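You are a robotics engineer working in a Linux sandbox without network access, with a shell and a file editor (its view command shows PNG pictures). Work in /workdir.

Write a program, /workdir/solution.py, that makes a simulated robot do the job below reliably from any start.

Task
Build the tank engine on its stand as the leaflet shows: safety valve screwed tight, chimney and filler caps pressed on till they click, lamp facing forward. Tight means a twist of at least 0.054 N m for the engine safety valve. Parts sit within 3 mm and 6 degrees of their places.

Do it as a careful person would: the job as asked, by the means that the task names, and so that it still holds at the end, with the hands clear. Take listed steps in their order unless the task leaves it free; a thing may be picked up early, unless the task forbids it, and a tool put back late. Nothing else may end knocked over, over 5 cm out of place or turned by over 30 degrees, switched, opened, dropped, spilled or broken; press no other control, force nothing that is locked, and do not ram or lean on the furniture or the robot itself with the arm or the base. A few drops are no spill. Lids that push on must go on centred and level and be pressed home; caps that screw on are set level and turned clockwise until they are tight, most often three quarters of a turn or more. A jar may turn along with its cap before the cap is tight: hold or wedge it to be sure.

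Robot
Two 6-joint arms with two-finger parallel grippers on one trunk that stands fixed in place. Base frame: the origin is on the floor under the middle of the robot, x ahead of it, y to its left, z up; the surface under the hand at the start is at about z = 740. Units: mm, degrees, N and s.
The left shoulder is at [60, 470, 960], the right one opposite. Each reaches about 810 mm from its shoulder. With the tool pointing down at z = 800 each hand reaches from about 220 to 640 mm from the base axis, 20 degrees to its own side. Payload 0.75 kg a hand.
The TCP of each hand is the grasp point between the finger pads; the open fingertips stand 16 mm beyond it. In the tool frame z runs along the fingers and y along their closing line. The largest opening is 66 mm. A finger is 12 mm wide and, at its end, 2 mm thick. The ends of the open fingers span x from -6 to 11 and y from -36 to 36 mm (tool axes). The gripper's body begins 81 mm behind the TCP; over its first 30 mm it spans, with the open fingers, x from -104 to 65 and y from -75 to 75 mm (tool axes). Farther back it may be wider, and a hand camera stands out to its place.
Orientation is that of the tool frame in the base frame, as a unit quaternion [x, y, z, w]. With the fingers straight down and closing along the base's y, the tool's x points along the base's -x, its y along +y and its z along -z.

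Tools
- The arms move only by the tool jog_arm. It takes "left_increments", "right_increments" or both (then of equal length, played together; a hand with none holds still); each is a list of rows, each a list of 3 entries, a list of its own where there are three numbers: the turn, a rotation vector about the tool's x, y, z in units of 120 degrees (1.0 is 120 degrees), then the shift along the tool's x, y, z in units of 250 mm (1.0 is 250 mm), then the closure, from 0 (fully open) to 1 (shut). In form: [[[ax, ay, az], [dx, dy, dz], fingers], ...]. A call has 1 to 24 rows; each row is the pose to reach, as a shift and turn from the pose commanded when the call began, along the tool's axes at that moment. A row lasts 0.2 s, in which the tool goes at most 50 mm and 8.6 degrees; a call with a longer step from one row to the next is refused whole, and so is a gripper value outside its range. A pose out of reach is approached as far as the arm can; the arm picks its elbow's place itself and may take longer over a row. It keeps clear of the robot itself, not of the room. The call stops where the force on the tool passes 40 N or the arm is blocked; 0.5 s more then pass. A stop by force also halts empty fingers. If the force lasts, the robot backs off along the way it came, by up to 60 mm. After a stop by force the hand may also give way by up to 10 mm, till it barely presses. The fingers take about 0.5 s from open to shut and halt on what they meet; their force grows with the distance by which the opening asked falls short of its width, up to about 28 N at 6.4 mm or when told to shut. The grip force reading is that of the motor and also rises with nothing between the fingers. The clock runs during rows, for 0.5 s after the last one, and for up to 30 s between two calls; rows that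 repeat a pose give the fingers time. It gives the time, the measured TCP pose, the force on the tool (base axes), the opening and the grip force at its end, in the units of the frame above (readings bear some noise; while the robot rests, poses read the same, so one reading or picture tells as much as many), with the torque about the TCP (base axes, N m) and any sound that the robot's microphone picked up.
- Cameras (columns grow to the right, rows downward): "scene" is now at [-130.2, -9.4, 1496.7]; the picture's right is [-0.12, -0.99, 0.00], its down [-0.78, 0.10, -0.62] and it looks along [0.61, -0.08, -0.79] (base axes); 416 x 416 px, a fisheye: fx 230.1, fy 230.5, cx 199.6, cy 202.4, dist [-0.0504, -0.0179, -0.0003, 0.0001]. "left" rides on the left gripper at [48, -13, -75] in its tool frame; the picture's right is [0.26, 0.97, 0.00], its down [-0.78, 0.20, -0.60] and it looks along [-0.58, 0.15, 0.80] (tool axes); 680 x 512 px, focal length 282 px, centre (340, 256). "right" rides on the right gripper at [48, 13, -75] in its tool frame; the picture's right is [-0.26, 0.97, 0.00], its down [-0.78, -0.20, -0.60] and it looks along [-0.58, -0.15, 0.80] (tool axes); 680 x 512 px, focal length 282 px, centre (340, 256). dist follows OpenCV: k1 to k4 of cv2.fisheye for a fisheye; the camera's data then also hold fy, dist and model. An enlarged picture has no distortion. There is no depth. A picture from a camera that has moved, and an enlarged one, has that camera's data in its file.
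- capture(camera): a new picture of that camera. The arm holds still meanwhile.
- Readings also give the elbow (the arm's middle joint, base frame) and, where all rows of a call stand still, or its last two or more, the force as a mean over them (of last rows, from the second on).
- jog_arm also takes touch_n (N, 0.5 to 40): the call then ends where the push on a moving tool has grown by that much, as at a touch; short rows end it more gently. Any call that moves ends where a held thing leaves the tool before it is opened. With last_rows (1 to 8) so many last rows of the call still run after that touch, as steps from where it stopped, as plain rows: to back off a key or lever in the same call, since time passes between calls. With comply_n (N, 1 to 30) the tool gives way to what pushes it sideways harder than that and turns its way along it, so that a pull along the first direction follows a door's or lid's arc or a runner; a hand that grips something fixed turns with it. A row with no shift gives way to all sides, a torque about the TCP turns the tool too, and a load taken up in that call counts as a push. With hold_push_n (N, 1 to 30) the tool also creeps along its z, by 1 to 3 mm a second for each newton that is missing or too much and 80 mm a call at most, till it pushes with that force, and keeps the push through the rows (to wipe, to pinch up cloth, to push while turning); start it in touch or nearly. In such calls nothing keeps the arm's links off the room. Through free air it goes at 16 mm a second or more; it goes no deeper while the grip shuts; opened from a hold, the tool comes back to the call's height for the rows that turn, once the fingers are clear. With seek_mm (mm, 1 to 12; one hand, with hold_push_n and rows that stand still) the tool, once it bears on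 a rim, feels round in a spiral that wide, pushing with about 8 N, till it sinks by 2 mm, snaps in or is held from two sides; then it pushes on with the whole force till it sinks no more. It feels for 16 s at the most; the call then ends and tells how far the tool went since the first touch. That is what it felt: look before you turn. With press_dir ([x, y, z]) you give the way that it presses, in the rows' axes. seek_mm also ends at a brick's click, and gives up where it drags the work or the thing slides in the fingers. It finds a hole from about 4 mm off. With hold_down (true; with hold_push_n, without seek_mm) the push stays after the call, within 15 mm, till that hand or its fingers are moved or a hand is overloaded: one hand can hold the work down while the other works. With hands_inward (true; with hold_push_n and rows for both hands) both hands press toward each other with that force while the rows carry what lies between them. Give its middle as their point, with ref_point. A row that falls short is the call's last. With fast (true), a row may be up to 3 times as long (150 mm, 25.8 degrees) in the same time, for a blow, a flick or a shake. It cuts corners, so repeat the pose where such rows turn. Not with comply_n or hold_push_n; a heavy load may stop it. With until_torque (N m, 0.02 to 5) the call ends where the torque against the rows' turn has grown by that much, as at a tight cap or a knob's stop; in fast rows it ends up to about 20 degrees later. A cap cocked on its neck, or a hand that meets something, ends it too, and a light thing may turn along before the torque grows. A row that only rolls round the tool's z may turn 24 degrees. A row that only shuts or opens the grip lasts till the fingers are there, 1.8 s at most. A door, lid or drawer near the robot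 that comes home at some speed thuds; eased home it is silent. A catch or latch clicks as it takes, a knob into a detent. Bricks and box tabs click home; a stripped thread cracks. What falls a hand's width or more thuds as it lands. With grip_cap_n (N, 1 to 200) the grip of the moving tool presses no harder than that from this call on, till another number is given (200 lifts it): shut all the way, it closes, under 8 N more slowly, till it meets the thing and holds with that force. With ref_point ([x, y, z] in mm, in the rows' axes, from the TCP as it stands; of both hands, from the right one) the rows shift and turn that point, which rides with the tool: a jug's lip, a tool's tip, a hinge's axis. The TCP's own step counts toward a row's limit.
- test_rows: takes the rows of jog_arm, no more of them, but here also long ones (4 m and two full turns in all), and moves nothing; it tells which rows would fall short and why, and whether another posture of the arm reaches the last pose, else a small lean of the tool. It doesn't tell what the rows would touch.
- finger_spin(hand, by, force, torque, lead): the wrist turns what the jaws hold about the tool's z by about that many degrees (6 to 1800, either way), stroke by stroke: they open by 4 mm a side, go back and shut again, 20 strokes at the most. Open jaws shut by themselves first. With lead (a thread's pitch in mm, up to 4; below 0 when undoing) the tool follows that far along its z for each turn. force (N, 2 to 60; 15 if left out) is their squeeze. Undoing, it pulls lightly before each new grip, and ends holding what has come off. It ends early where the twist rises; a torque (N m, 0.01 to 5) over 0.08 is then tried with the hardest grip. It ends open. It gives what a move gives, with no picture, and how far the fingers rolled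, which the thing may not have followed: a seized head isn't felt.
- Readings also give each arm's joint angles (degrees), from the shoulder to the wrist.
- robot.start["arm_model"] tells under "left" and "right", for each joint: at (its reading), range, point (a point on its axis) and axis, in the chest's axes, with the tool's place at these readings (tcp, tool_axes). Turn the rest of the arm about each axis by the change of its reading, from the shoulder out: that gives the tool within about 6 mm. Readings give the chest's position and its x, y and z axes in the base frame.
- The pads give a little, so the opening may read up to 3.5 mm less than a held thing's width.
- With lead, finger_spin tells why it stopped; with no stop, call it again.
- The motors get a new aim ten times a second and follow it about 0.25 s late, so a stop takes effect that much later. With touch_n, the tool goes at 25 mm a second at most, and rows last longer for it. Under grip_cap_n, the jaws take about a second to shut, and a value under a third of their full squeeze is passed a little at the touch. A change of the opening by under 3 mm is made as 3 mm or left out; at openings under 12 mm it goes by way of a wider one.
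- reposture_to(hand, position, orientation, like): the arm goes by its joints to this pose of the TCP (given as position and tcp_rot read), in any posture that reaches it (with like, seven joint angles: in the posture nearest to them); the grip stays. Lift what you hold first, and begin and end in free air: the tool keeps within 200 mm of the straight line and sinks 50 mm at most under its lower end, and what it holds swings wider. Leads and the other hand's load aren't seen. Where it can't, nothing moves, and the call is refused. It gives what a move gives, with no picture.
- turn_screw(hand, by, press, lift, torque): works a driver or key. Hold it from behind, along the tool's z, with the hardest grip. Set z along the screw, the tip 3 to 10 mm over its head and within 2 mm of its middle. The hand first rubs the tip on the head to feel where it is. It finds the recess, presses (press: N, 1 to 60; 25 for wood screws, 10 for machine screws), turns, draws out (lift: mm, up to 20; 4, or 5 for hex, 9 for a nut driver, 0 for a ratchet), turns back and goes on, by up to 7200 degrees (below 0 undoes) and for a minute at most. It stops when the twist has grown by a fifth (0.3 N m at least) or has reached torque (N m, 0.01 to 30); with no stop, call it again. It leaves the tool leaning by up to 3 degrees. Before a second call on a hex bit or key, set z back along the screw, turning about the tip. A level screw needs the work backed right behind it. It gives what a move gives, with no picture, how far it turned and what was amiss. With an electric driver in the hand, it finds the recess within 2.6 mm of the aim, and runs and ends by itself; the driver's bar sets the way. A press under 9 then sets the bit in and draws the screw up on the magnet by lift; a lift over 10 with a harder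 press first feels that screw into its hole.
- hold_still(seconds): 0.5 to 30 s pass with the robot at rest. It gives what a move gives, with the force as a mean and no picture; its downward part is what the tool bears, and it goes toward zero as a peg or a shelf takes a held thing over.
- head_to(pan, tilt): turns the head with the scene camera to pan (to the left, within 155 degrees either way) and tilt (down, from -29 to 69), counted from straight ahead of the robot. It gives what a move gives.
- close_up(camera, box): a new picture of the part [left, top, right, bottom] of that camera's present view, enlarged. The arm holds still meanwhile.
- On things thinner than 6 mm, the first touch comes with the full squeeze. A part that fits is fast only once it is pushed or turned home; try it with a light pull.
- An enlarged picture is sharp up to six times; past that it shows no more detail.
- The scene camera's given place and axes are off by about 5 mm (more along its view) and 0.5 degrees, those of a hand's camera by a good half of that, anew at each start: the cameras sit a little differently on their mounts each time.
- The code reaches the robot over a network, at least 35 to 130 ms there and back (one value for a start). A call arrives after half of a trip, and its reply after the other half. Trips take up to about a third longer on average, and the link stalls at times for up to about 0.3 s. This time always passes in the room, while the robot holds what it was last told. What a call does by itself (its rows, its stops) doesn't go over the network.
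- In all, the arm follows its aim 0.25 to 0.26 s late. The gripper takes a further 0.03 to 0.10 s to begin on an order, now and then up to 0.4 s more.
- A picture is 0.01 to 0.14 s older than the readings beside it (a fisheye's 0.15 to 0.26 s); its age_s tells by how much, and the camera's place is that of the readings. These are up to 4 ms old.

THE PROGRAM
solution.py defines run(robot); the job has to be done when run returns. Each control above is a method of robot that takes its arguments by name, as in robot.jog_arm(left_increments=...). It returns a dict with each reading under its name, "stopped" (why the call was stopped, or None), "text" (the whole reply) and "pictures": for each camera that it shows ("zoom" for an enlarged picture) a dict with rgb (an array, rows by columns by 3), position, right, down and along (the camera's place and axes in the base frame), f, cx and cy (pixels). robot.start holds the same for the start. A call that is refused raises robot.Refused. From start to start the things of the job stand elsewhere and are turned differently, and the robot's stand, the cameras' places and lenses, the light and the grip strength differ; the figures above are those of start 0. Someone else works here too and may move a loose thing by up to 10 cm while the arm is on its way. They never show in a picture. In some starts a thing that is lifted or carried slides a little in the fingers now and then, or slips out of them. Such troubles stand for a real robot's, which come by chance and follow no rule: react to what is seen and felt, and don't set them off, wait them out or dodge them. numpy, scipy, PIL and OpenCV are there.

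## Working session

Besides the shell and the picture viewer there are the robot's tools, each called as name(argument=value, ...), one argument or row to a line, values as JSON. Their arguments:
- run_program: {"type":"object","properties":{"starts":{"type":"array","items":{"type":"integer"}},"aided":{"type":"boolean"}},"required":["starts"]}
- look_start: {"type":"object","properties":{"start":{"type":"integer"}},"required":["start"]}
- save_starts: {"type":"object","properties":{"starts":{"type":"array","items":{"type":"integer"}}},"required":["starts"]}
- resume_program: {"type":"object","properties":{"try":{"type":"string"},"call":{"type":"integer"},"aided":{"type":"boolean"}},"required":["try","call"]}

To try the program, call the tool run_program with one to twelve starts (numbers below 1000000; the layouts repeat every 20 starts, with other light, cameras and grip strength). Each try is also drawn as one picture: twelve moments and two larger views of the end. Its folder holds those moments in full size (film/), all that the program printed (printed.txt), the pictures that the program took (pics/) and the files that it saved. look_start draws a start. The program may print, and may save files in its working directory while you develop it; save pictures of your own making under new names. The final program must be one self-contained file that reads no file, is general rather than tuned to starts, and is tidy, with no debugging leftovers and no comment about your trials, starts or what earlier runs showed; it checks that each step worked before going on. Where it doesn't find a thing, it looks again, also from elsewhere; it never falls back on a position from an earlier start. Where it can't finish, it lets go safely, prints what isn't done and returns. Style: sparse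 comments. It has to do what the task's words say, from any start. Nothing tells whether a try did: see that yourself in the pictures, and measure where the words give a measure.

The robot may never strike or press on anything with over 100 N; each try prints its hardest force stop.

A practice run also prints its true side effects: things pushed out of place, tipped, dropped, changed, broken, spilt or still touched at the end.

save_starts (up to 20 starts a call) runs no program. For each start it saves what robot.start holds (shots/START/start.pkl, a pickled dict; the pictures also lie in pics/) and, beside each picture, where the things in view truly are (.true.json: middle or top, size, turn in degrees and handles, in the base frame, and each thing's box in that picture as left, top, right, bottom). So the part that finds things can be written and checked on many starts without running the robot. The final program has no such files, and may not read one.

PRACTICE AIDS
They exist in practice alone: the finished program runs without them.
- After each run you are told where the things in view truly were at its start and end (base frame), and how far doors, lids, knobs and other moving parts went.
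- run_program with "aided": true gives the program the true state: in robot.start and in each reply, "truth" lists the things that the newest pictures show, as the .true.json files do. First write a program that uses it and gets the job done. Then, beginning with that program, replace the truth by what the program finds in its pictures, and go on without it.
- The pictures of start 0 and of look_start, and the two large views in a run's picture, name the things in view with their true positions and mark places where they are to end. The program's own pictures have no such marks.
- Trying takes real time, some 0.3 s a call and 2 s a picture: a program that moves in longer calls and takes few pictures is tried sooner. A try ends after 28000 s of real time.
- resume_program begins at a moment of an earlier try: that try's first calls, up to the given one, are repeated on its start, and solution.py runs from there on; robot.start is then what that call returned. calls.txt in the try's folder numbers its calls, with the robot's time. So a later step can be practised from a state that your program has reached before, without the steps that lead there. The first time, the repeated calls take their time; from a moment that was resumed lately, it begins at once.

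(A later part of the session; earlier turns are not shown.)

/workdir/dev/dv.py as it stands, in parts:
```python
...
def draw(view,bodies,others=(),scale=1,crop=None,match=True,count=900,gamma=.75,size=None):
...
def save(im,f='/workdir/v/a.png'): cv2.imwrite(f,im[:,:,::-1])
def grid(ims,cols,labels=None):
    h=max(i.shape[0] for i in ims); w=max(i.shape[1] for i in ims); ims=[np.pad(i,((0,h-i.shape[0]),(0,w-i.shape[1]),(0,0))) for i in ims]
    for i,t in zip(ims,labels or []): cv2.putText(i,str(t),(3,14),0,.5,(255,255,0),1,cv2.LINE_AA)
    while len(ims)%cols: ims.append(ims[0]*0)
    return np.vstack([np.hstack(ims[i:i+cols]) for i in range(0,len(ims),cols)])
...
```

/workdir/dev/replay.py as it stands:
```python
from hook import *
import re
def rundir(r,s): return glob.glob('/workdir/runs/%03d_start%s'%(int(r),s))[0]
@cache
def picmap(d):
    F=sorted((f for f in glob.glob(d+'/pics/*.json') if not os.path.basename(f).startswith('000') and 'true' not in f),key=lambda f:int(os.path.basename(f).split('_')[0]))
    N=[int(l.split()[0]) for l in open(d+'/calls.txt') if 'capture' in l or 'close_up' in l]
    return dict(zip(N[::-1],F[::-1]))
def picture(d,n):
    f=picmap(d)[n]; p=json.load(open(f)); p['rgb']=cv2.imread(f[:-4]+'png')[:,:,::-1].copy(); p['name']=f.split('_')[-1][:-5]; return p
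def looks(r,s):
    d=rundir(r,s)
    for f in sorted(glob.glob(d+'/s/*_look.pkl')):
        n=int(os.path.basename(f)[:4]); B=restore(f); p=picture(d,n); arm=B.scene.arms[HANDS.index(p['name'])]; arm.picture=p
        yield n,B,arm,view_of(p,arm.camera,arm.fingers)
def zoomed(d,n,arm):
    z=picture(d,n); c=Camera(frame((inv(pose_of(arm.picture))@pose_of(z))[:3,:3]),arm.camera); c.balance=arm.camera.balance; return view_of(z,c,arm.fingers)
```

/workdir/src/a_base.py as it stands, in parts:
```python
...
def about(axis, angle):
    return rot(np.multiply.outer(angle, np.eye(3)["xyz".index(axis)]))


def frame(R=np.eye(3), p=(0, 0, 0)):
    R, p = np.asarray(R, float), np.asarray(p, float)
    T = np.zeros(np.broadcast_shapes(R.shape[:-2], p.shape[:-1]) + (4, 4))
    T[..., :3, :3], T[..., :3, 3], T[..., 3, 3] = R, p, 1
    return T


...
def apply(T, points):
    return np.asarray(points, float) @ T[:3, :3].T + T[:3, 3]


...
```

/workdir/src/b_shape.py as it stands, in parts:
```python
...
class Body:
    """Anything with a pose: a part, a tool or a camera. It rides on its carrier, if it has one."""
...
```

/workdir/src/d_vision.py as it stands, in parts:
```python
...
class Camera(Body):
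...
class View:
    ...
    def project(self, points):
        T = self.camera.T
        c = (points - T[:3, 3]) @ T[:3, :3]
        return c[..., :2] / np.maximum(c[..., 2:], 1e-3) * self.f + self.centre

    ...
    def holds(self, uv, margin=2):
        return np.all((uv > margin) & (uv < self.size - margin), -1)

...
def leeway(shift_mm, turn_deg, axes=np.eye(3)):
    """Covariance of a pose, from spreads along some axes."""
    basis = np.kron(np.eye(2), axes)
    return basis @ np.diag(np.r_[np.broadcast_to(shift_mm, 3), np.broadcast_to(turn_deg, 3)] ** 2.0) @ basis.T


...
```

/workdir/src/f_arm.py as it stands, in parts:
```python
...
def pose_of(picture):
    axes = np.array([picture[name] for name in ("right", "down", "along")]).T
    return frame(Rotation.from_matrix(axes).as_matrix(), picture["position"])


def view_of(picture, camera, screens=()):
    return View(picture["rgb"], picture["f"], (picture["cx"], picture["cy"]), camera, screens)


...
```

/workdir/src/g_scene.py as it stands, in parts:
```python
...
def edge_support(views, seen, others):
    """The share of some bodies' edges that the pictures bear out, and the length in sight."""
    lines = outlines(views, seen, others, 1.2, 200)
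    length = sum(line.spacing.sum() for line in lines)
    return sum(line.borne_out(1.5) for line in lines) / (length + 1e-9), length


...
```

View /workdir/v/a.png

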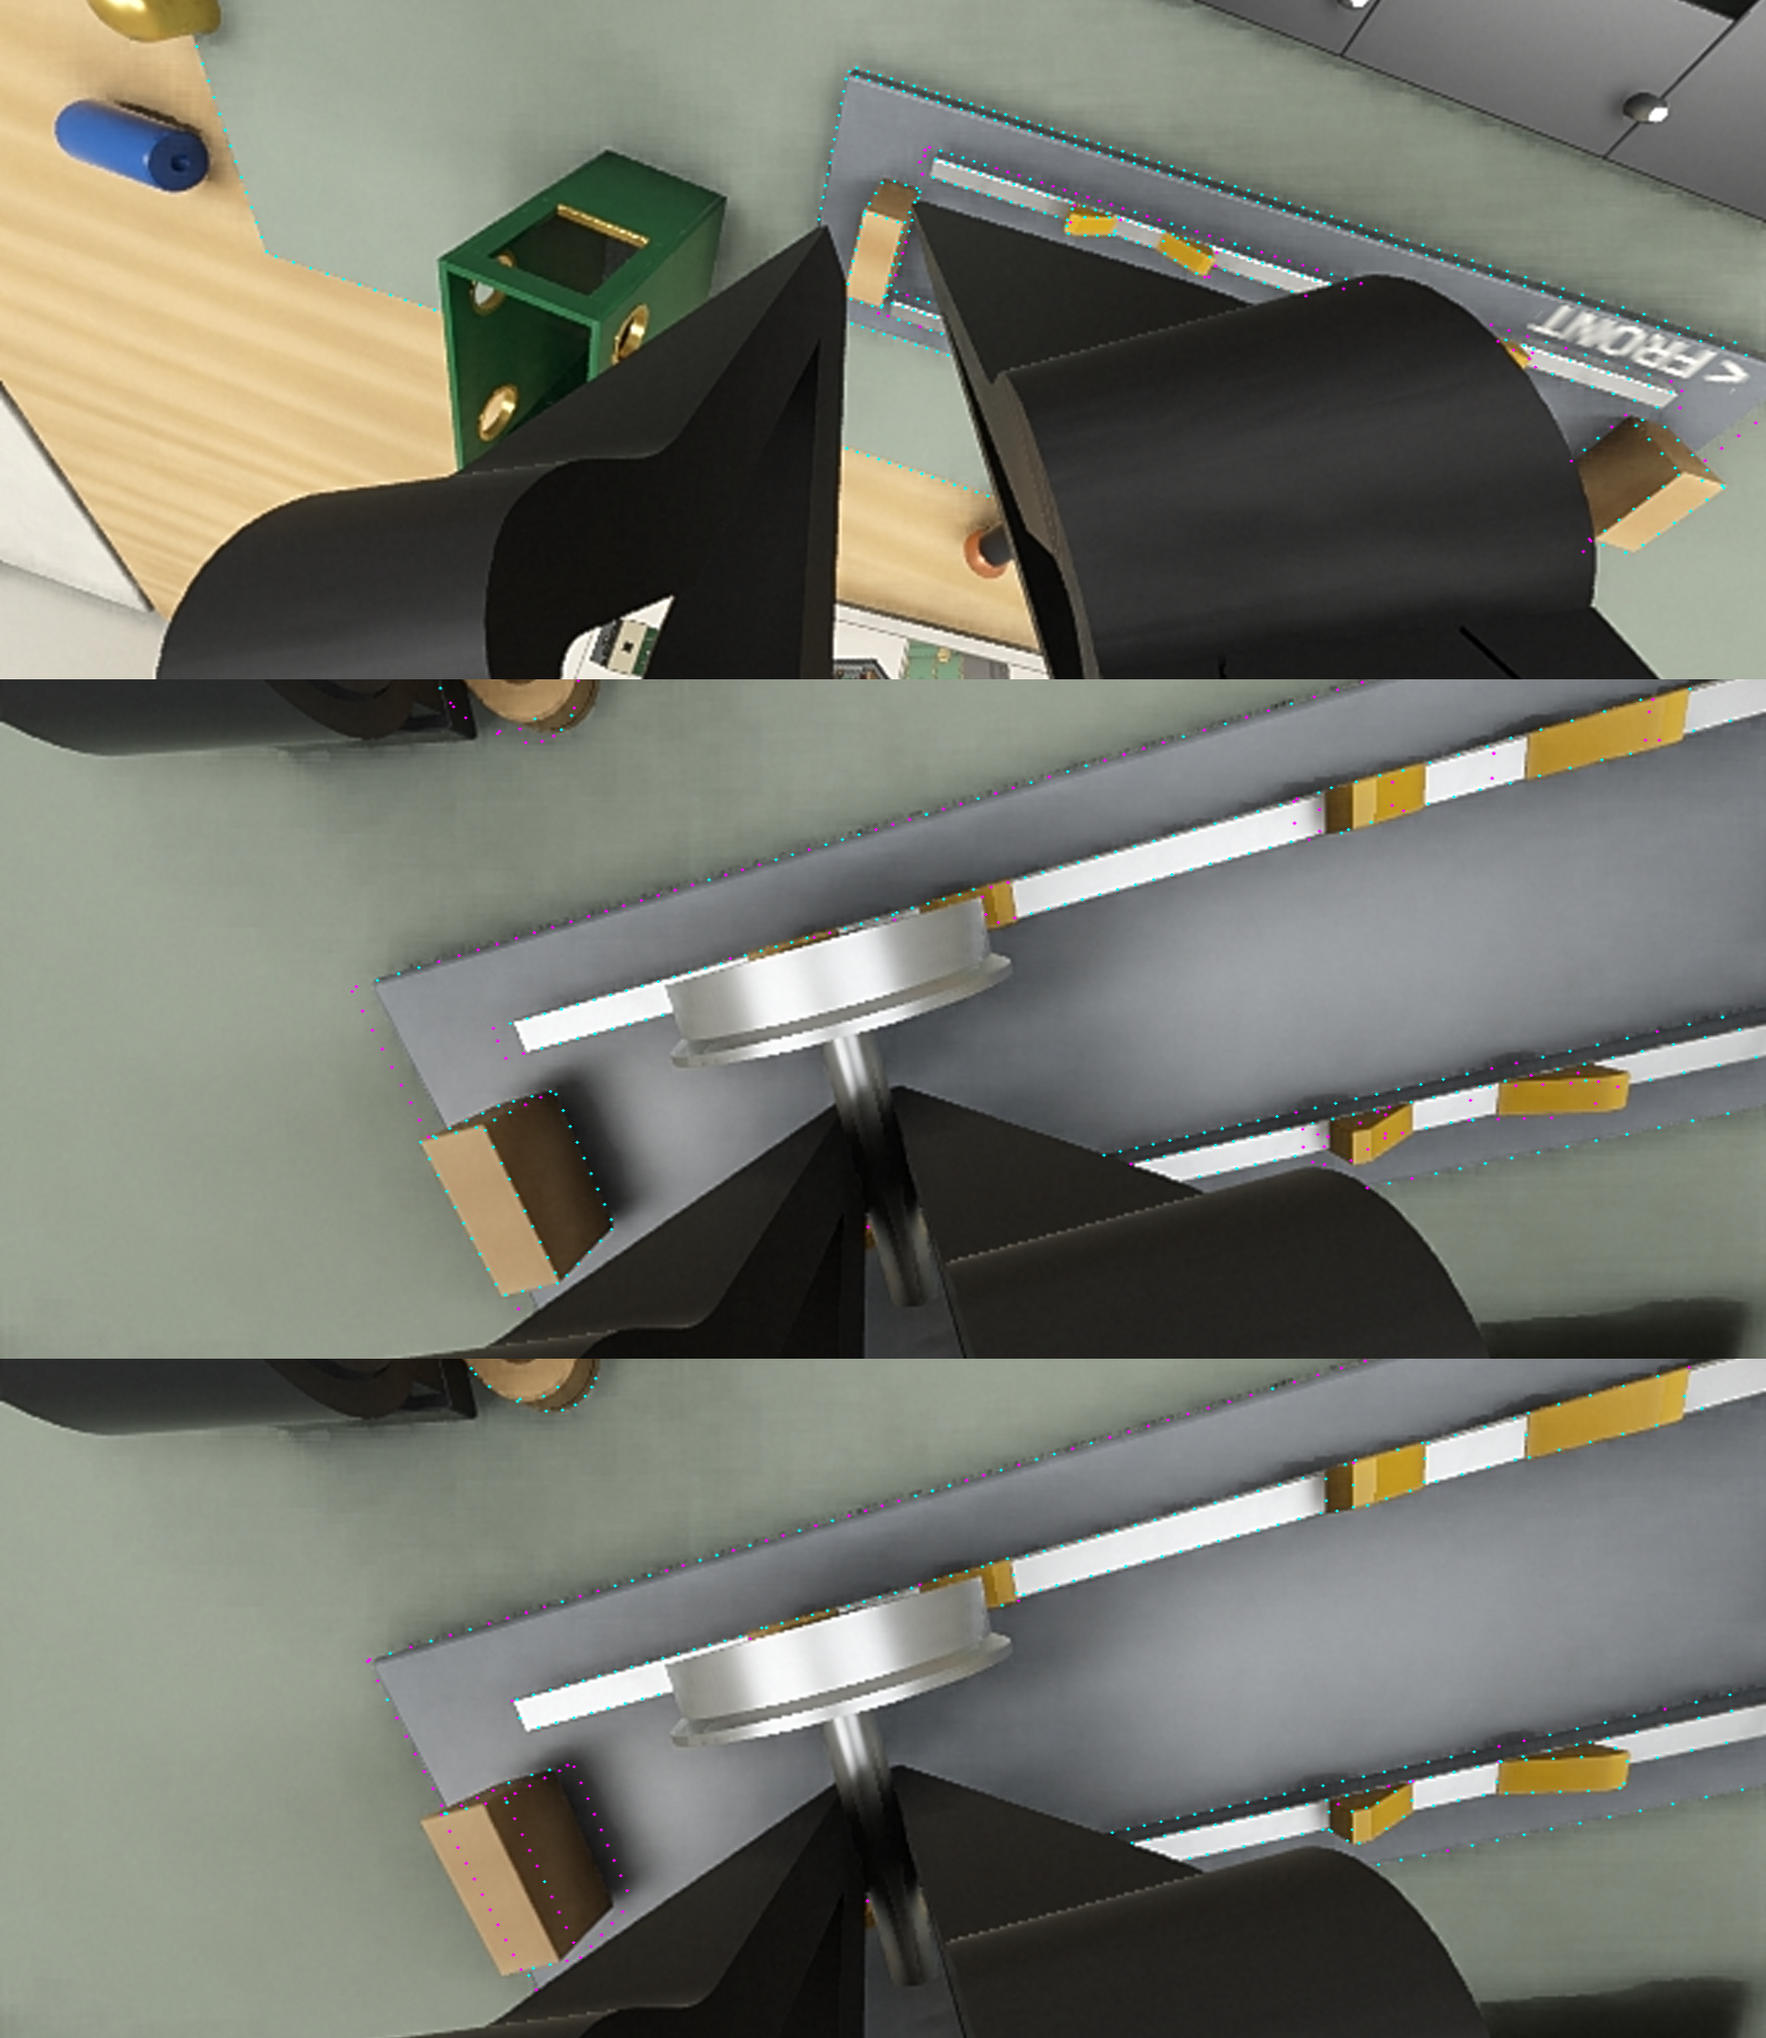

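```bash
cd /workdir/dev; tail -12 ../runs/022_start8/trace.txt | cut -c1-200; cat > t.py <<'E'
from replay import *
d=rundir(22,0); d8=rundir(22,8); print(sorted(glob.glob(d+'/film/*')))
ims=[]
for dd in (d,d8):
  for n,f in sorted(picmap(dd).items())[-10:]:
    p=picture(dd,n); u=np.array([530,-180,790] if dd==d else [480,-30,790])-p['position']; c=np.array([u@p['right'],u@p['down']])/(u@np.array(p['along']))*p['f']+[p['cx'],p['cy']]
    if 100<c[0]<p['rgb'].shape[1]-100 and 60<c[1]<p['rgb'].shape[0]-60: ims.append(cv2.resize(p['rgb'],None,fx=1.6,fy=1.6,interpolation=cv2.INTER_CUBIC))
save(grid(ims[:4],2))
E
python3 t.py
```

```text
125 160s     creep [0.3, 0.2, 3.9] [0.3, -0.0, 0.3]
126 161s >>> the chassis didn't go down
126 161s  plan chassis right cost 0.24 final tilts 20 19 w 0.00 0.0s
127 162s    ! jog_arm None stopped in row 1 (right hand): the held thing left the tool; the commanded pose is now the measured one
127 162s >>> the right arm stopped: stopped in row 1 (right hand): the held thing left the tool; the commanded pose is now the measured one
127 162s  plan chassis right cost 0.24 final tilts 20 19 w 0.00 0.0s
129 163s   load chassis False m 0.49 sh 0.33 [-13.7, 3.5, 18.4, 7.2, -5.7, 4.5] w 0.00 truth-me [-6.4, -0.5, -23.9] t35 y-90.0
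129 163s >>> the chassis slipped out
142 168s parts missing ['chassis']
153 168s parts missing ['chassis']
164 168s parts missing ['chassis']
175 168s parts missing ['chassis']
['/workdir/runs/022_start0/film/00_0s.png', '/workdir/runs/022_start0/film/01_18s.png', '/workdir/runs/022_start0/film/02_36s.png', '/workdir/runs/022_start0/film/03_46s.png', '/workdir/runs/022_start0/film/04_63s.png', '/workdir/runs/022_start0/film/05_74s.png', '/workdir/runs/022_start0/film/06_92s.png', '/workdir/runs/022_start0/film/07_104s.png', '/workdir/runs/022_start0/film/08_124s.png', '/workdir/runs/022_start0/film/09_138s.png', '/workdir/runs/022_start0/film/10_163s.png', '/workdir/runs/022_start0/film/11_169s.png']
```

View /workdir/runs/022_start8/film.png

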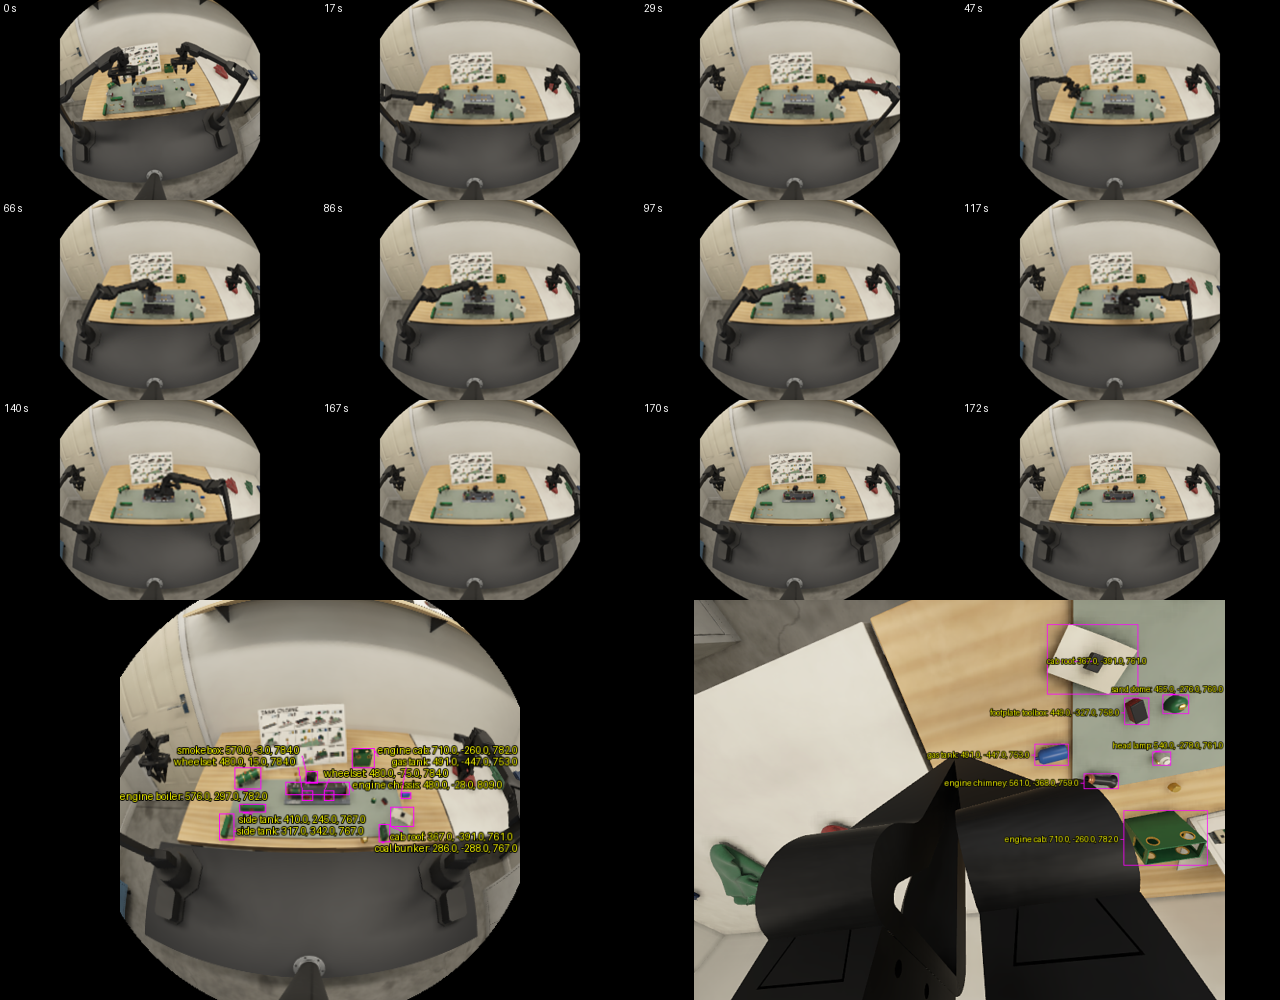

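```bash
cd /workdir/dev; cat > t.py <<'E'
from replay import *
ims=[]
for dd,at in ((rundir(22,0),[530,-180,790]),(rundir(22,8),[480,-30,790])):
  for n,f in sorted(picmap(dd).items())[-10:]:
    p=picture(dd,n); u=np.array(at)-p['position']; c=np.array([u@p['right'],u@p['down']])/(u@np.array(p['along']))*p['f']+[p['cx'],p['cy']]
    if -100<c[0]<p['rgb'].shape[1]+100 and 30<c[1]<p['rgb'].shape[0]-30: ims.append((255*(cv2.resize(p['rgb'],None,fx=2,fy=2,interpolation=cv2.INTER_CUBIC)/255)**.7).astype(np.uint8)); print(p['rgb'].shape,p['f'])
save(grid(ims[:4],2))
E
python3 t.py
```

```text
(416, 416, 3) 1315.4
(416, 416, 3) 1134.0
(416, 416, 3) 1315.4
```

View /workdir/v/a.png

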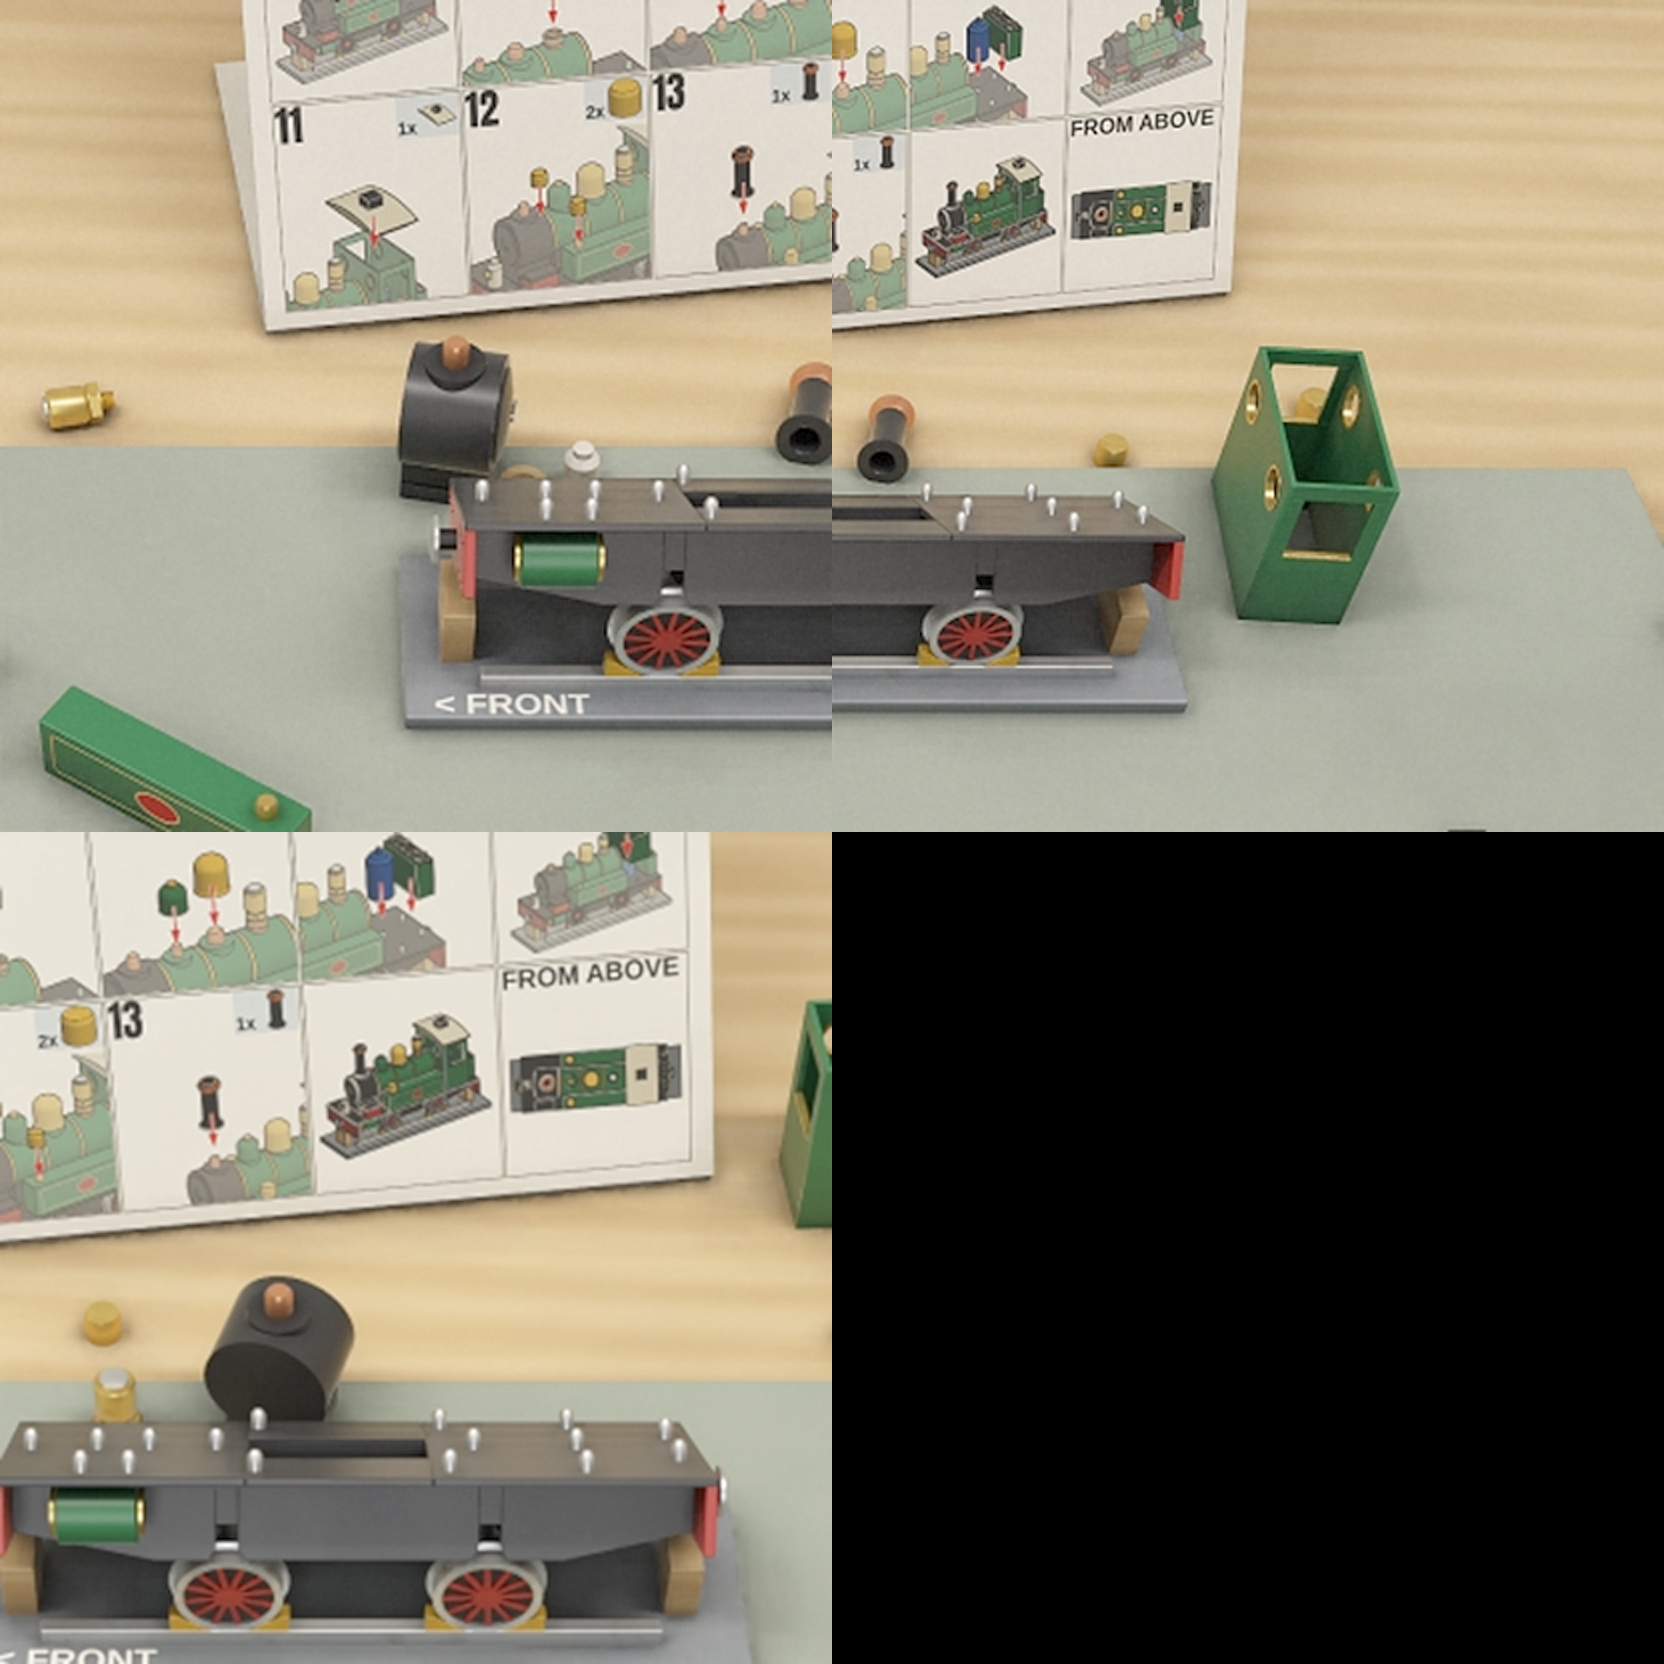

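```bash
cd /workdir/dev; cat > t.py <<'E'
from replay import *
dd=rundir(22,8); at=np.array([480,-28,809.]); ims=[]
for n,f in sorted(picmap(dd).items())[-10:]:
    p=picture(dd,n); v=view_of(p,Camera(pose_of(p)))
    if v.holds(v.project(at),30):
        best=[]
        for d in np.random.default_rng(0).normal(0,5,(30,3)):
            R=about('y',35)@about('z',90); b=Body('chassis',SHAPES['chassis'],frame(R,at+d-R@SHAPES['chassis'].middle))
            fit([v],[b],{b:leeway(5,2)},(),(8,4,2,1),400); best.append((edge_support([v],[b],[])[0],b))
        s,b=max(best,key=lambda t:t[0]); print(s)
        im=draw(v,[b],scale=4.5,count=700,gamma=.6)
        for x in range(-55,56,5):
            for z in (-20,-25,-35): cv2.circle(im,tuple((v.project(apply(b.T,[x,19,z]))*4.5).astype(int)),2,(255,255,0),-1)
        ims.append(im[1200:1800])
save(np.vstack(ims))
E
python3 t.py
```

```text
0.7355797832367922
```

View /workdir/v/a.png

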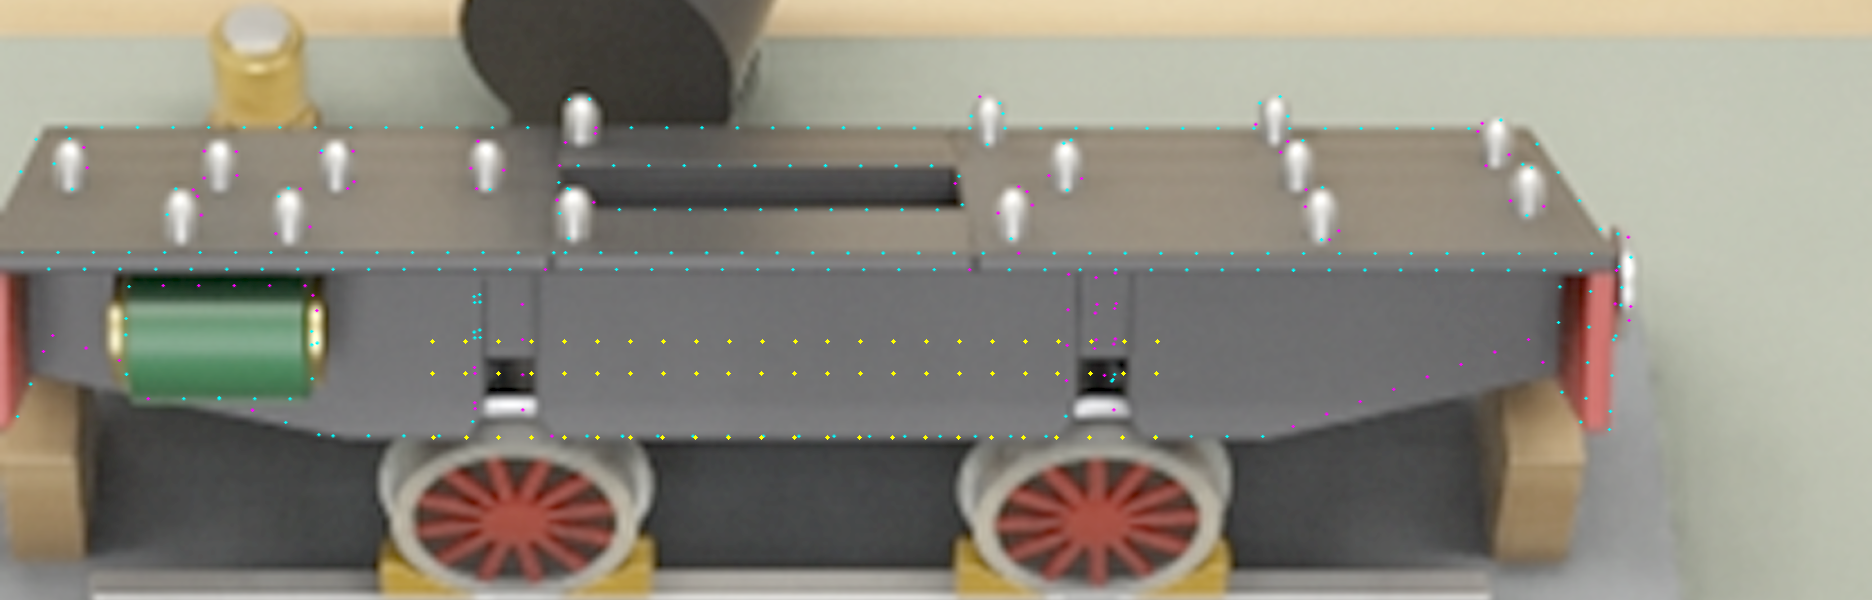

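```bash
cd /workdir && wc -l src/*.py dev/*.py && cat solution.py
```

```text
   139 src/a_base.py
   152 src/b_shape.py
   192 src/c_models.py
   294 src/d_vision.py
   312 src/e_search.py
   223 src/f_arm.py
   279 src/g_scene.py
   238 src/h_plan.py
   195 src/i_build.py
    46 dev/b8.py
    57 dev/bundle.py
    33 dev/colour.py
    36 dev/det.py
    57 dev/dv.py
    66 dev/exp.py
    16 dev/fing.py
    25 dev/fric.py
    21 dev/gmm.py
    73 dev/hook.py
    21 dev/init8.py
    21 dev/init8b.py
    39 dev/kin0.py
    11 dev/lk.py
    41 dev/plan.py
     9 dev/plan2.py
    46 dev/reg.py
    17 dev/replay.py
    10 dev/setnum.py
    72 dev/sfm.py
    16 dev/sheet.py
     8 dev/show.py
    15 dev/t.py
    19 dev/view0.py
  2799 total
import sys; sys.path.insert(0,'/workdir/dev')
from hook import *
@experiment(2400)
def run(robot):
    B=G['B']=Builder(install(robot)); LOG.append(G['spy'].texts)
    B.build(); print(len(B.fitted)-1,'fitted',G['spy'].t,time.process_time())
```

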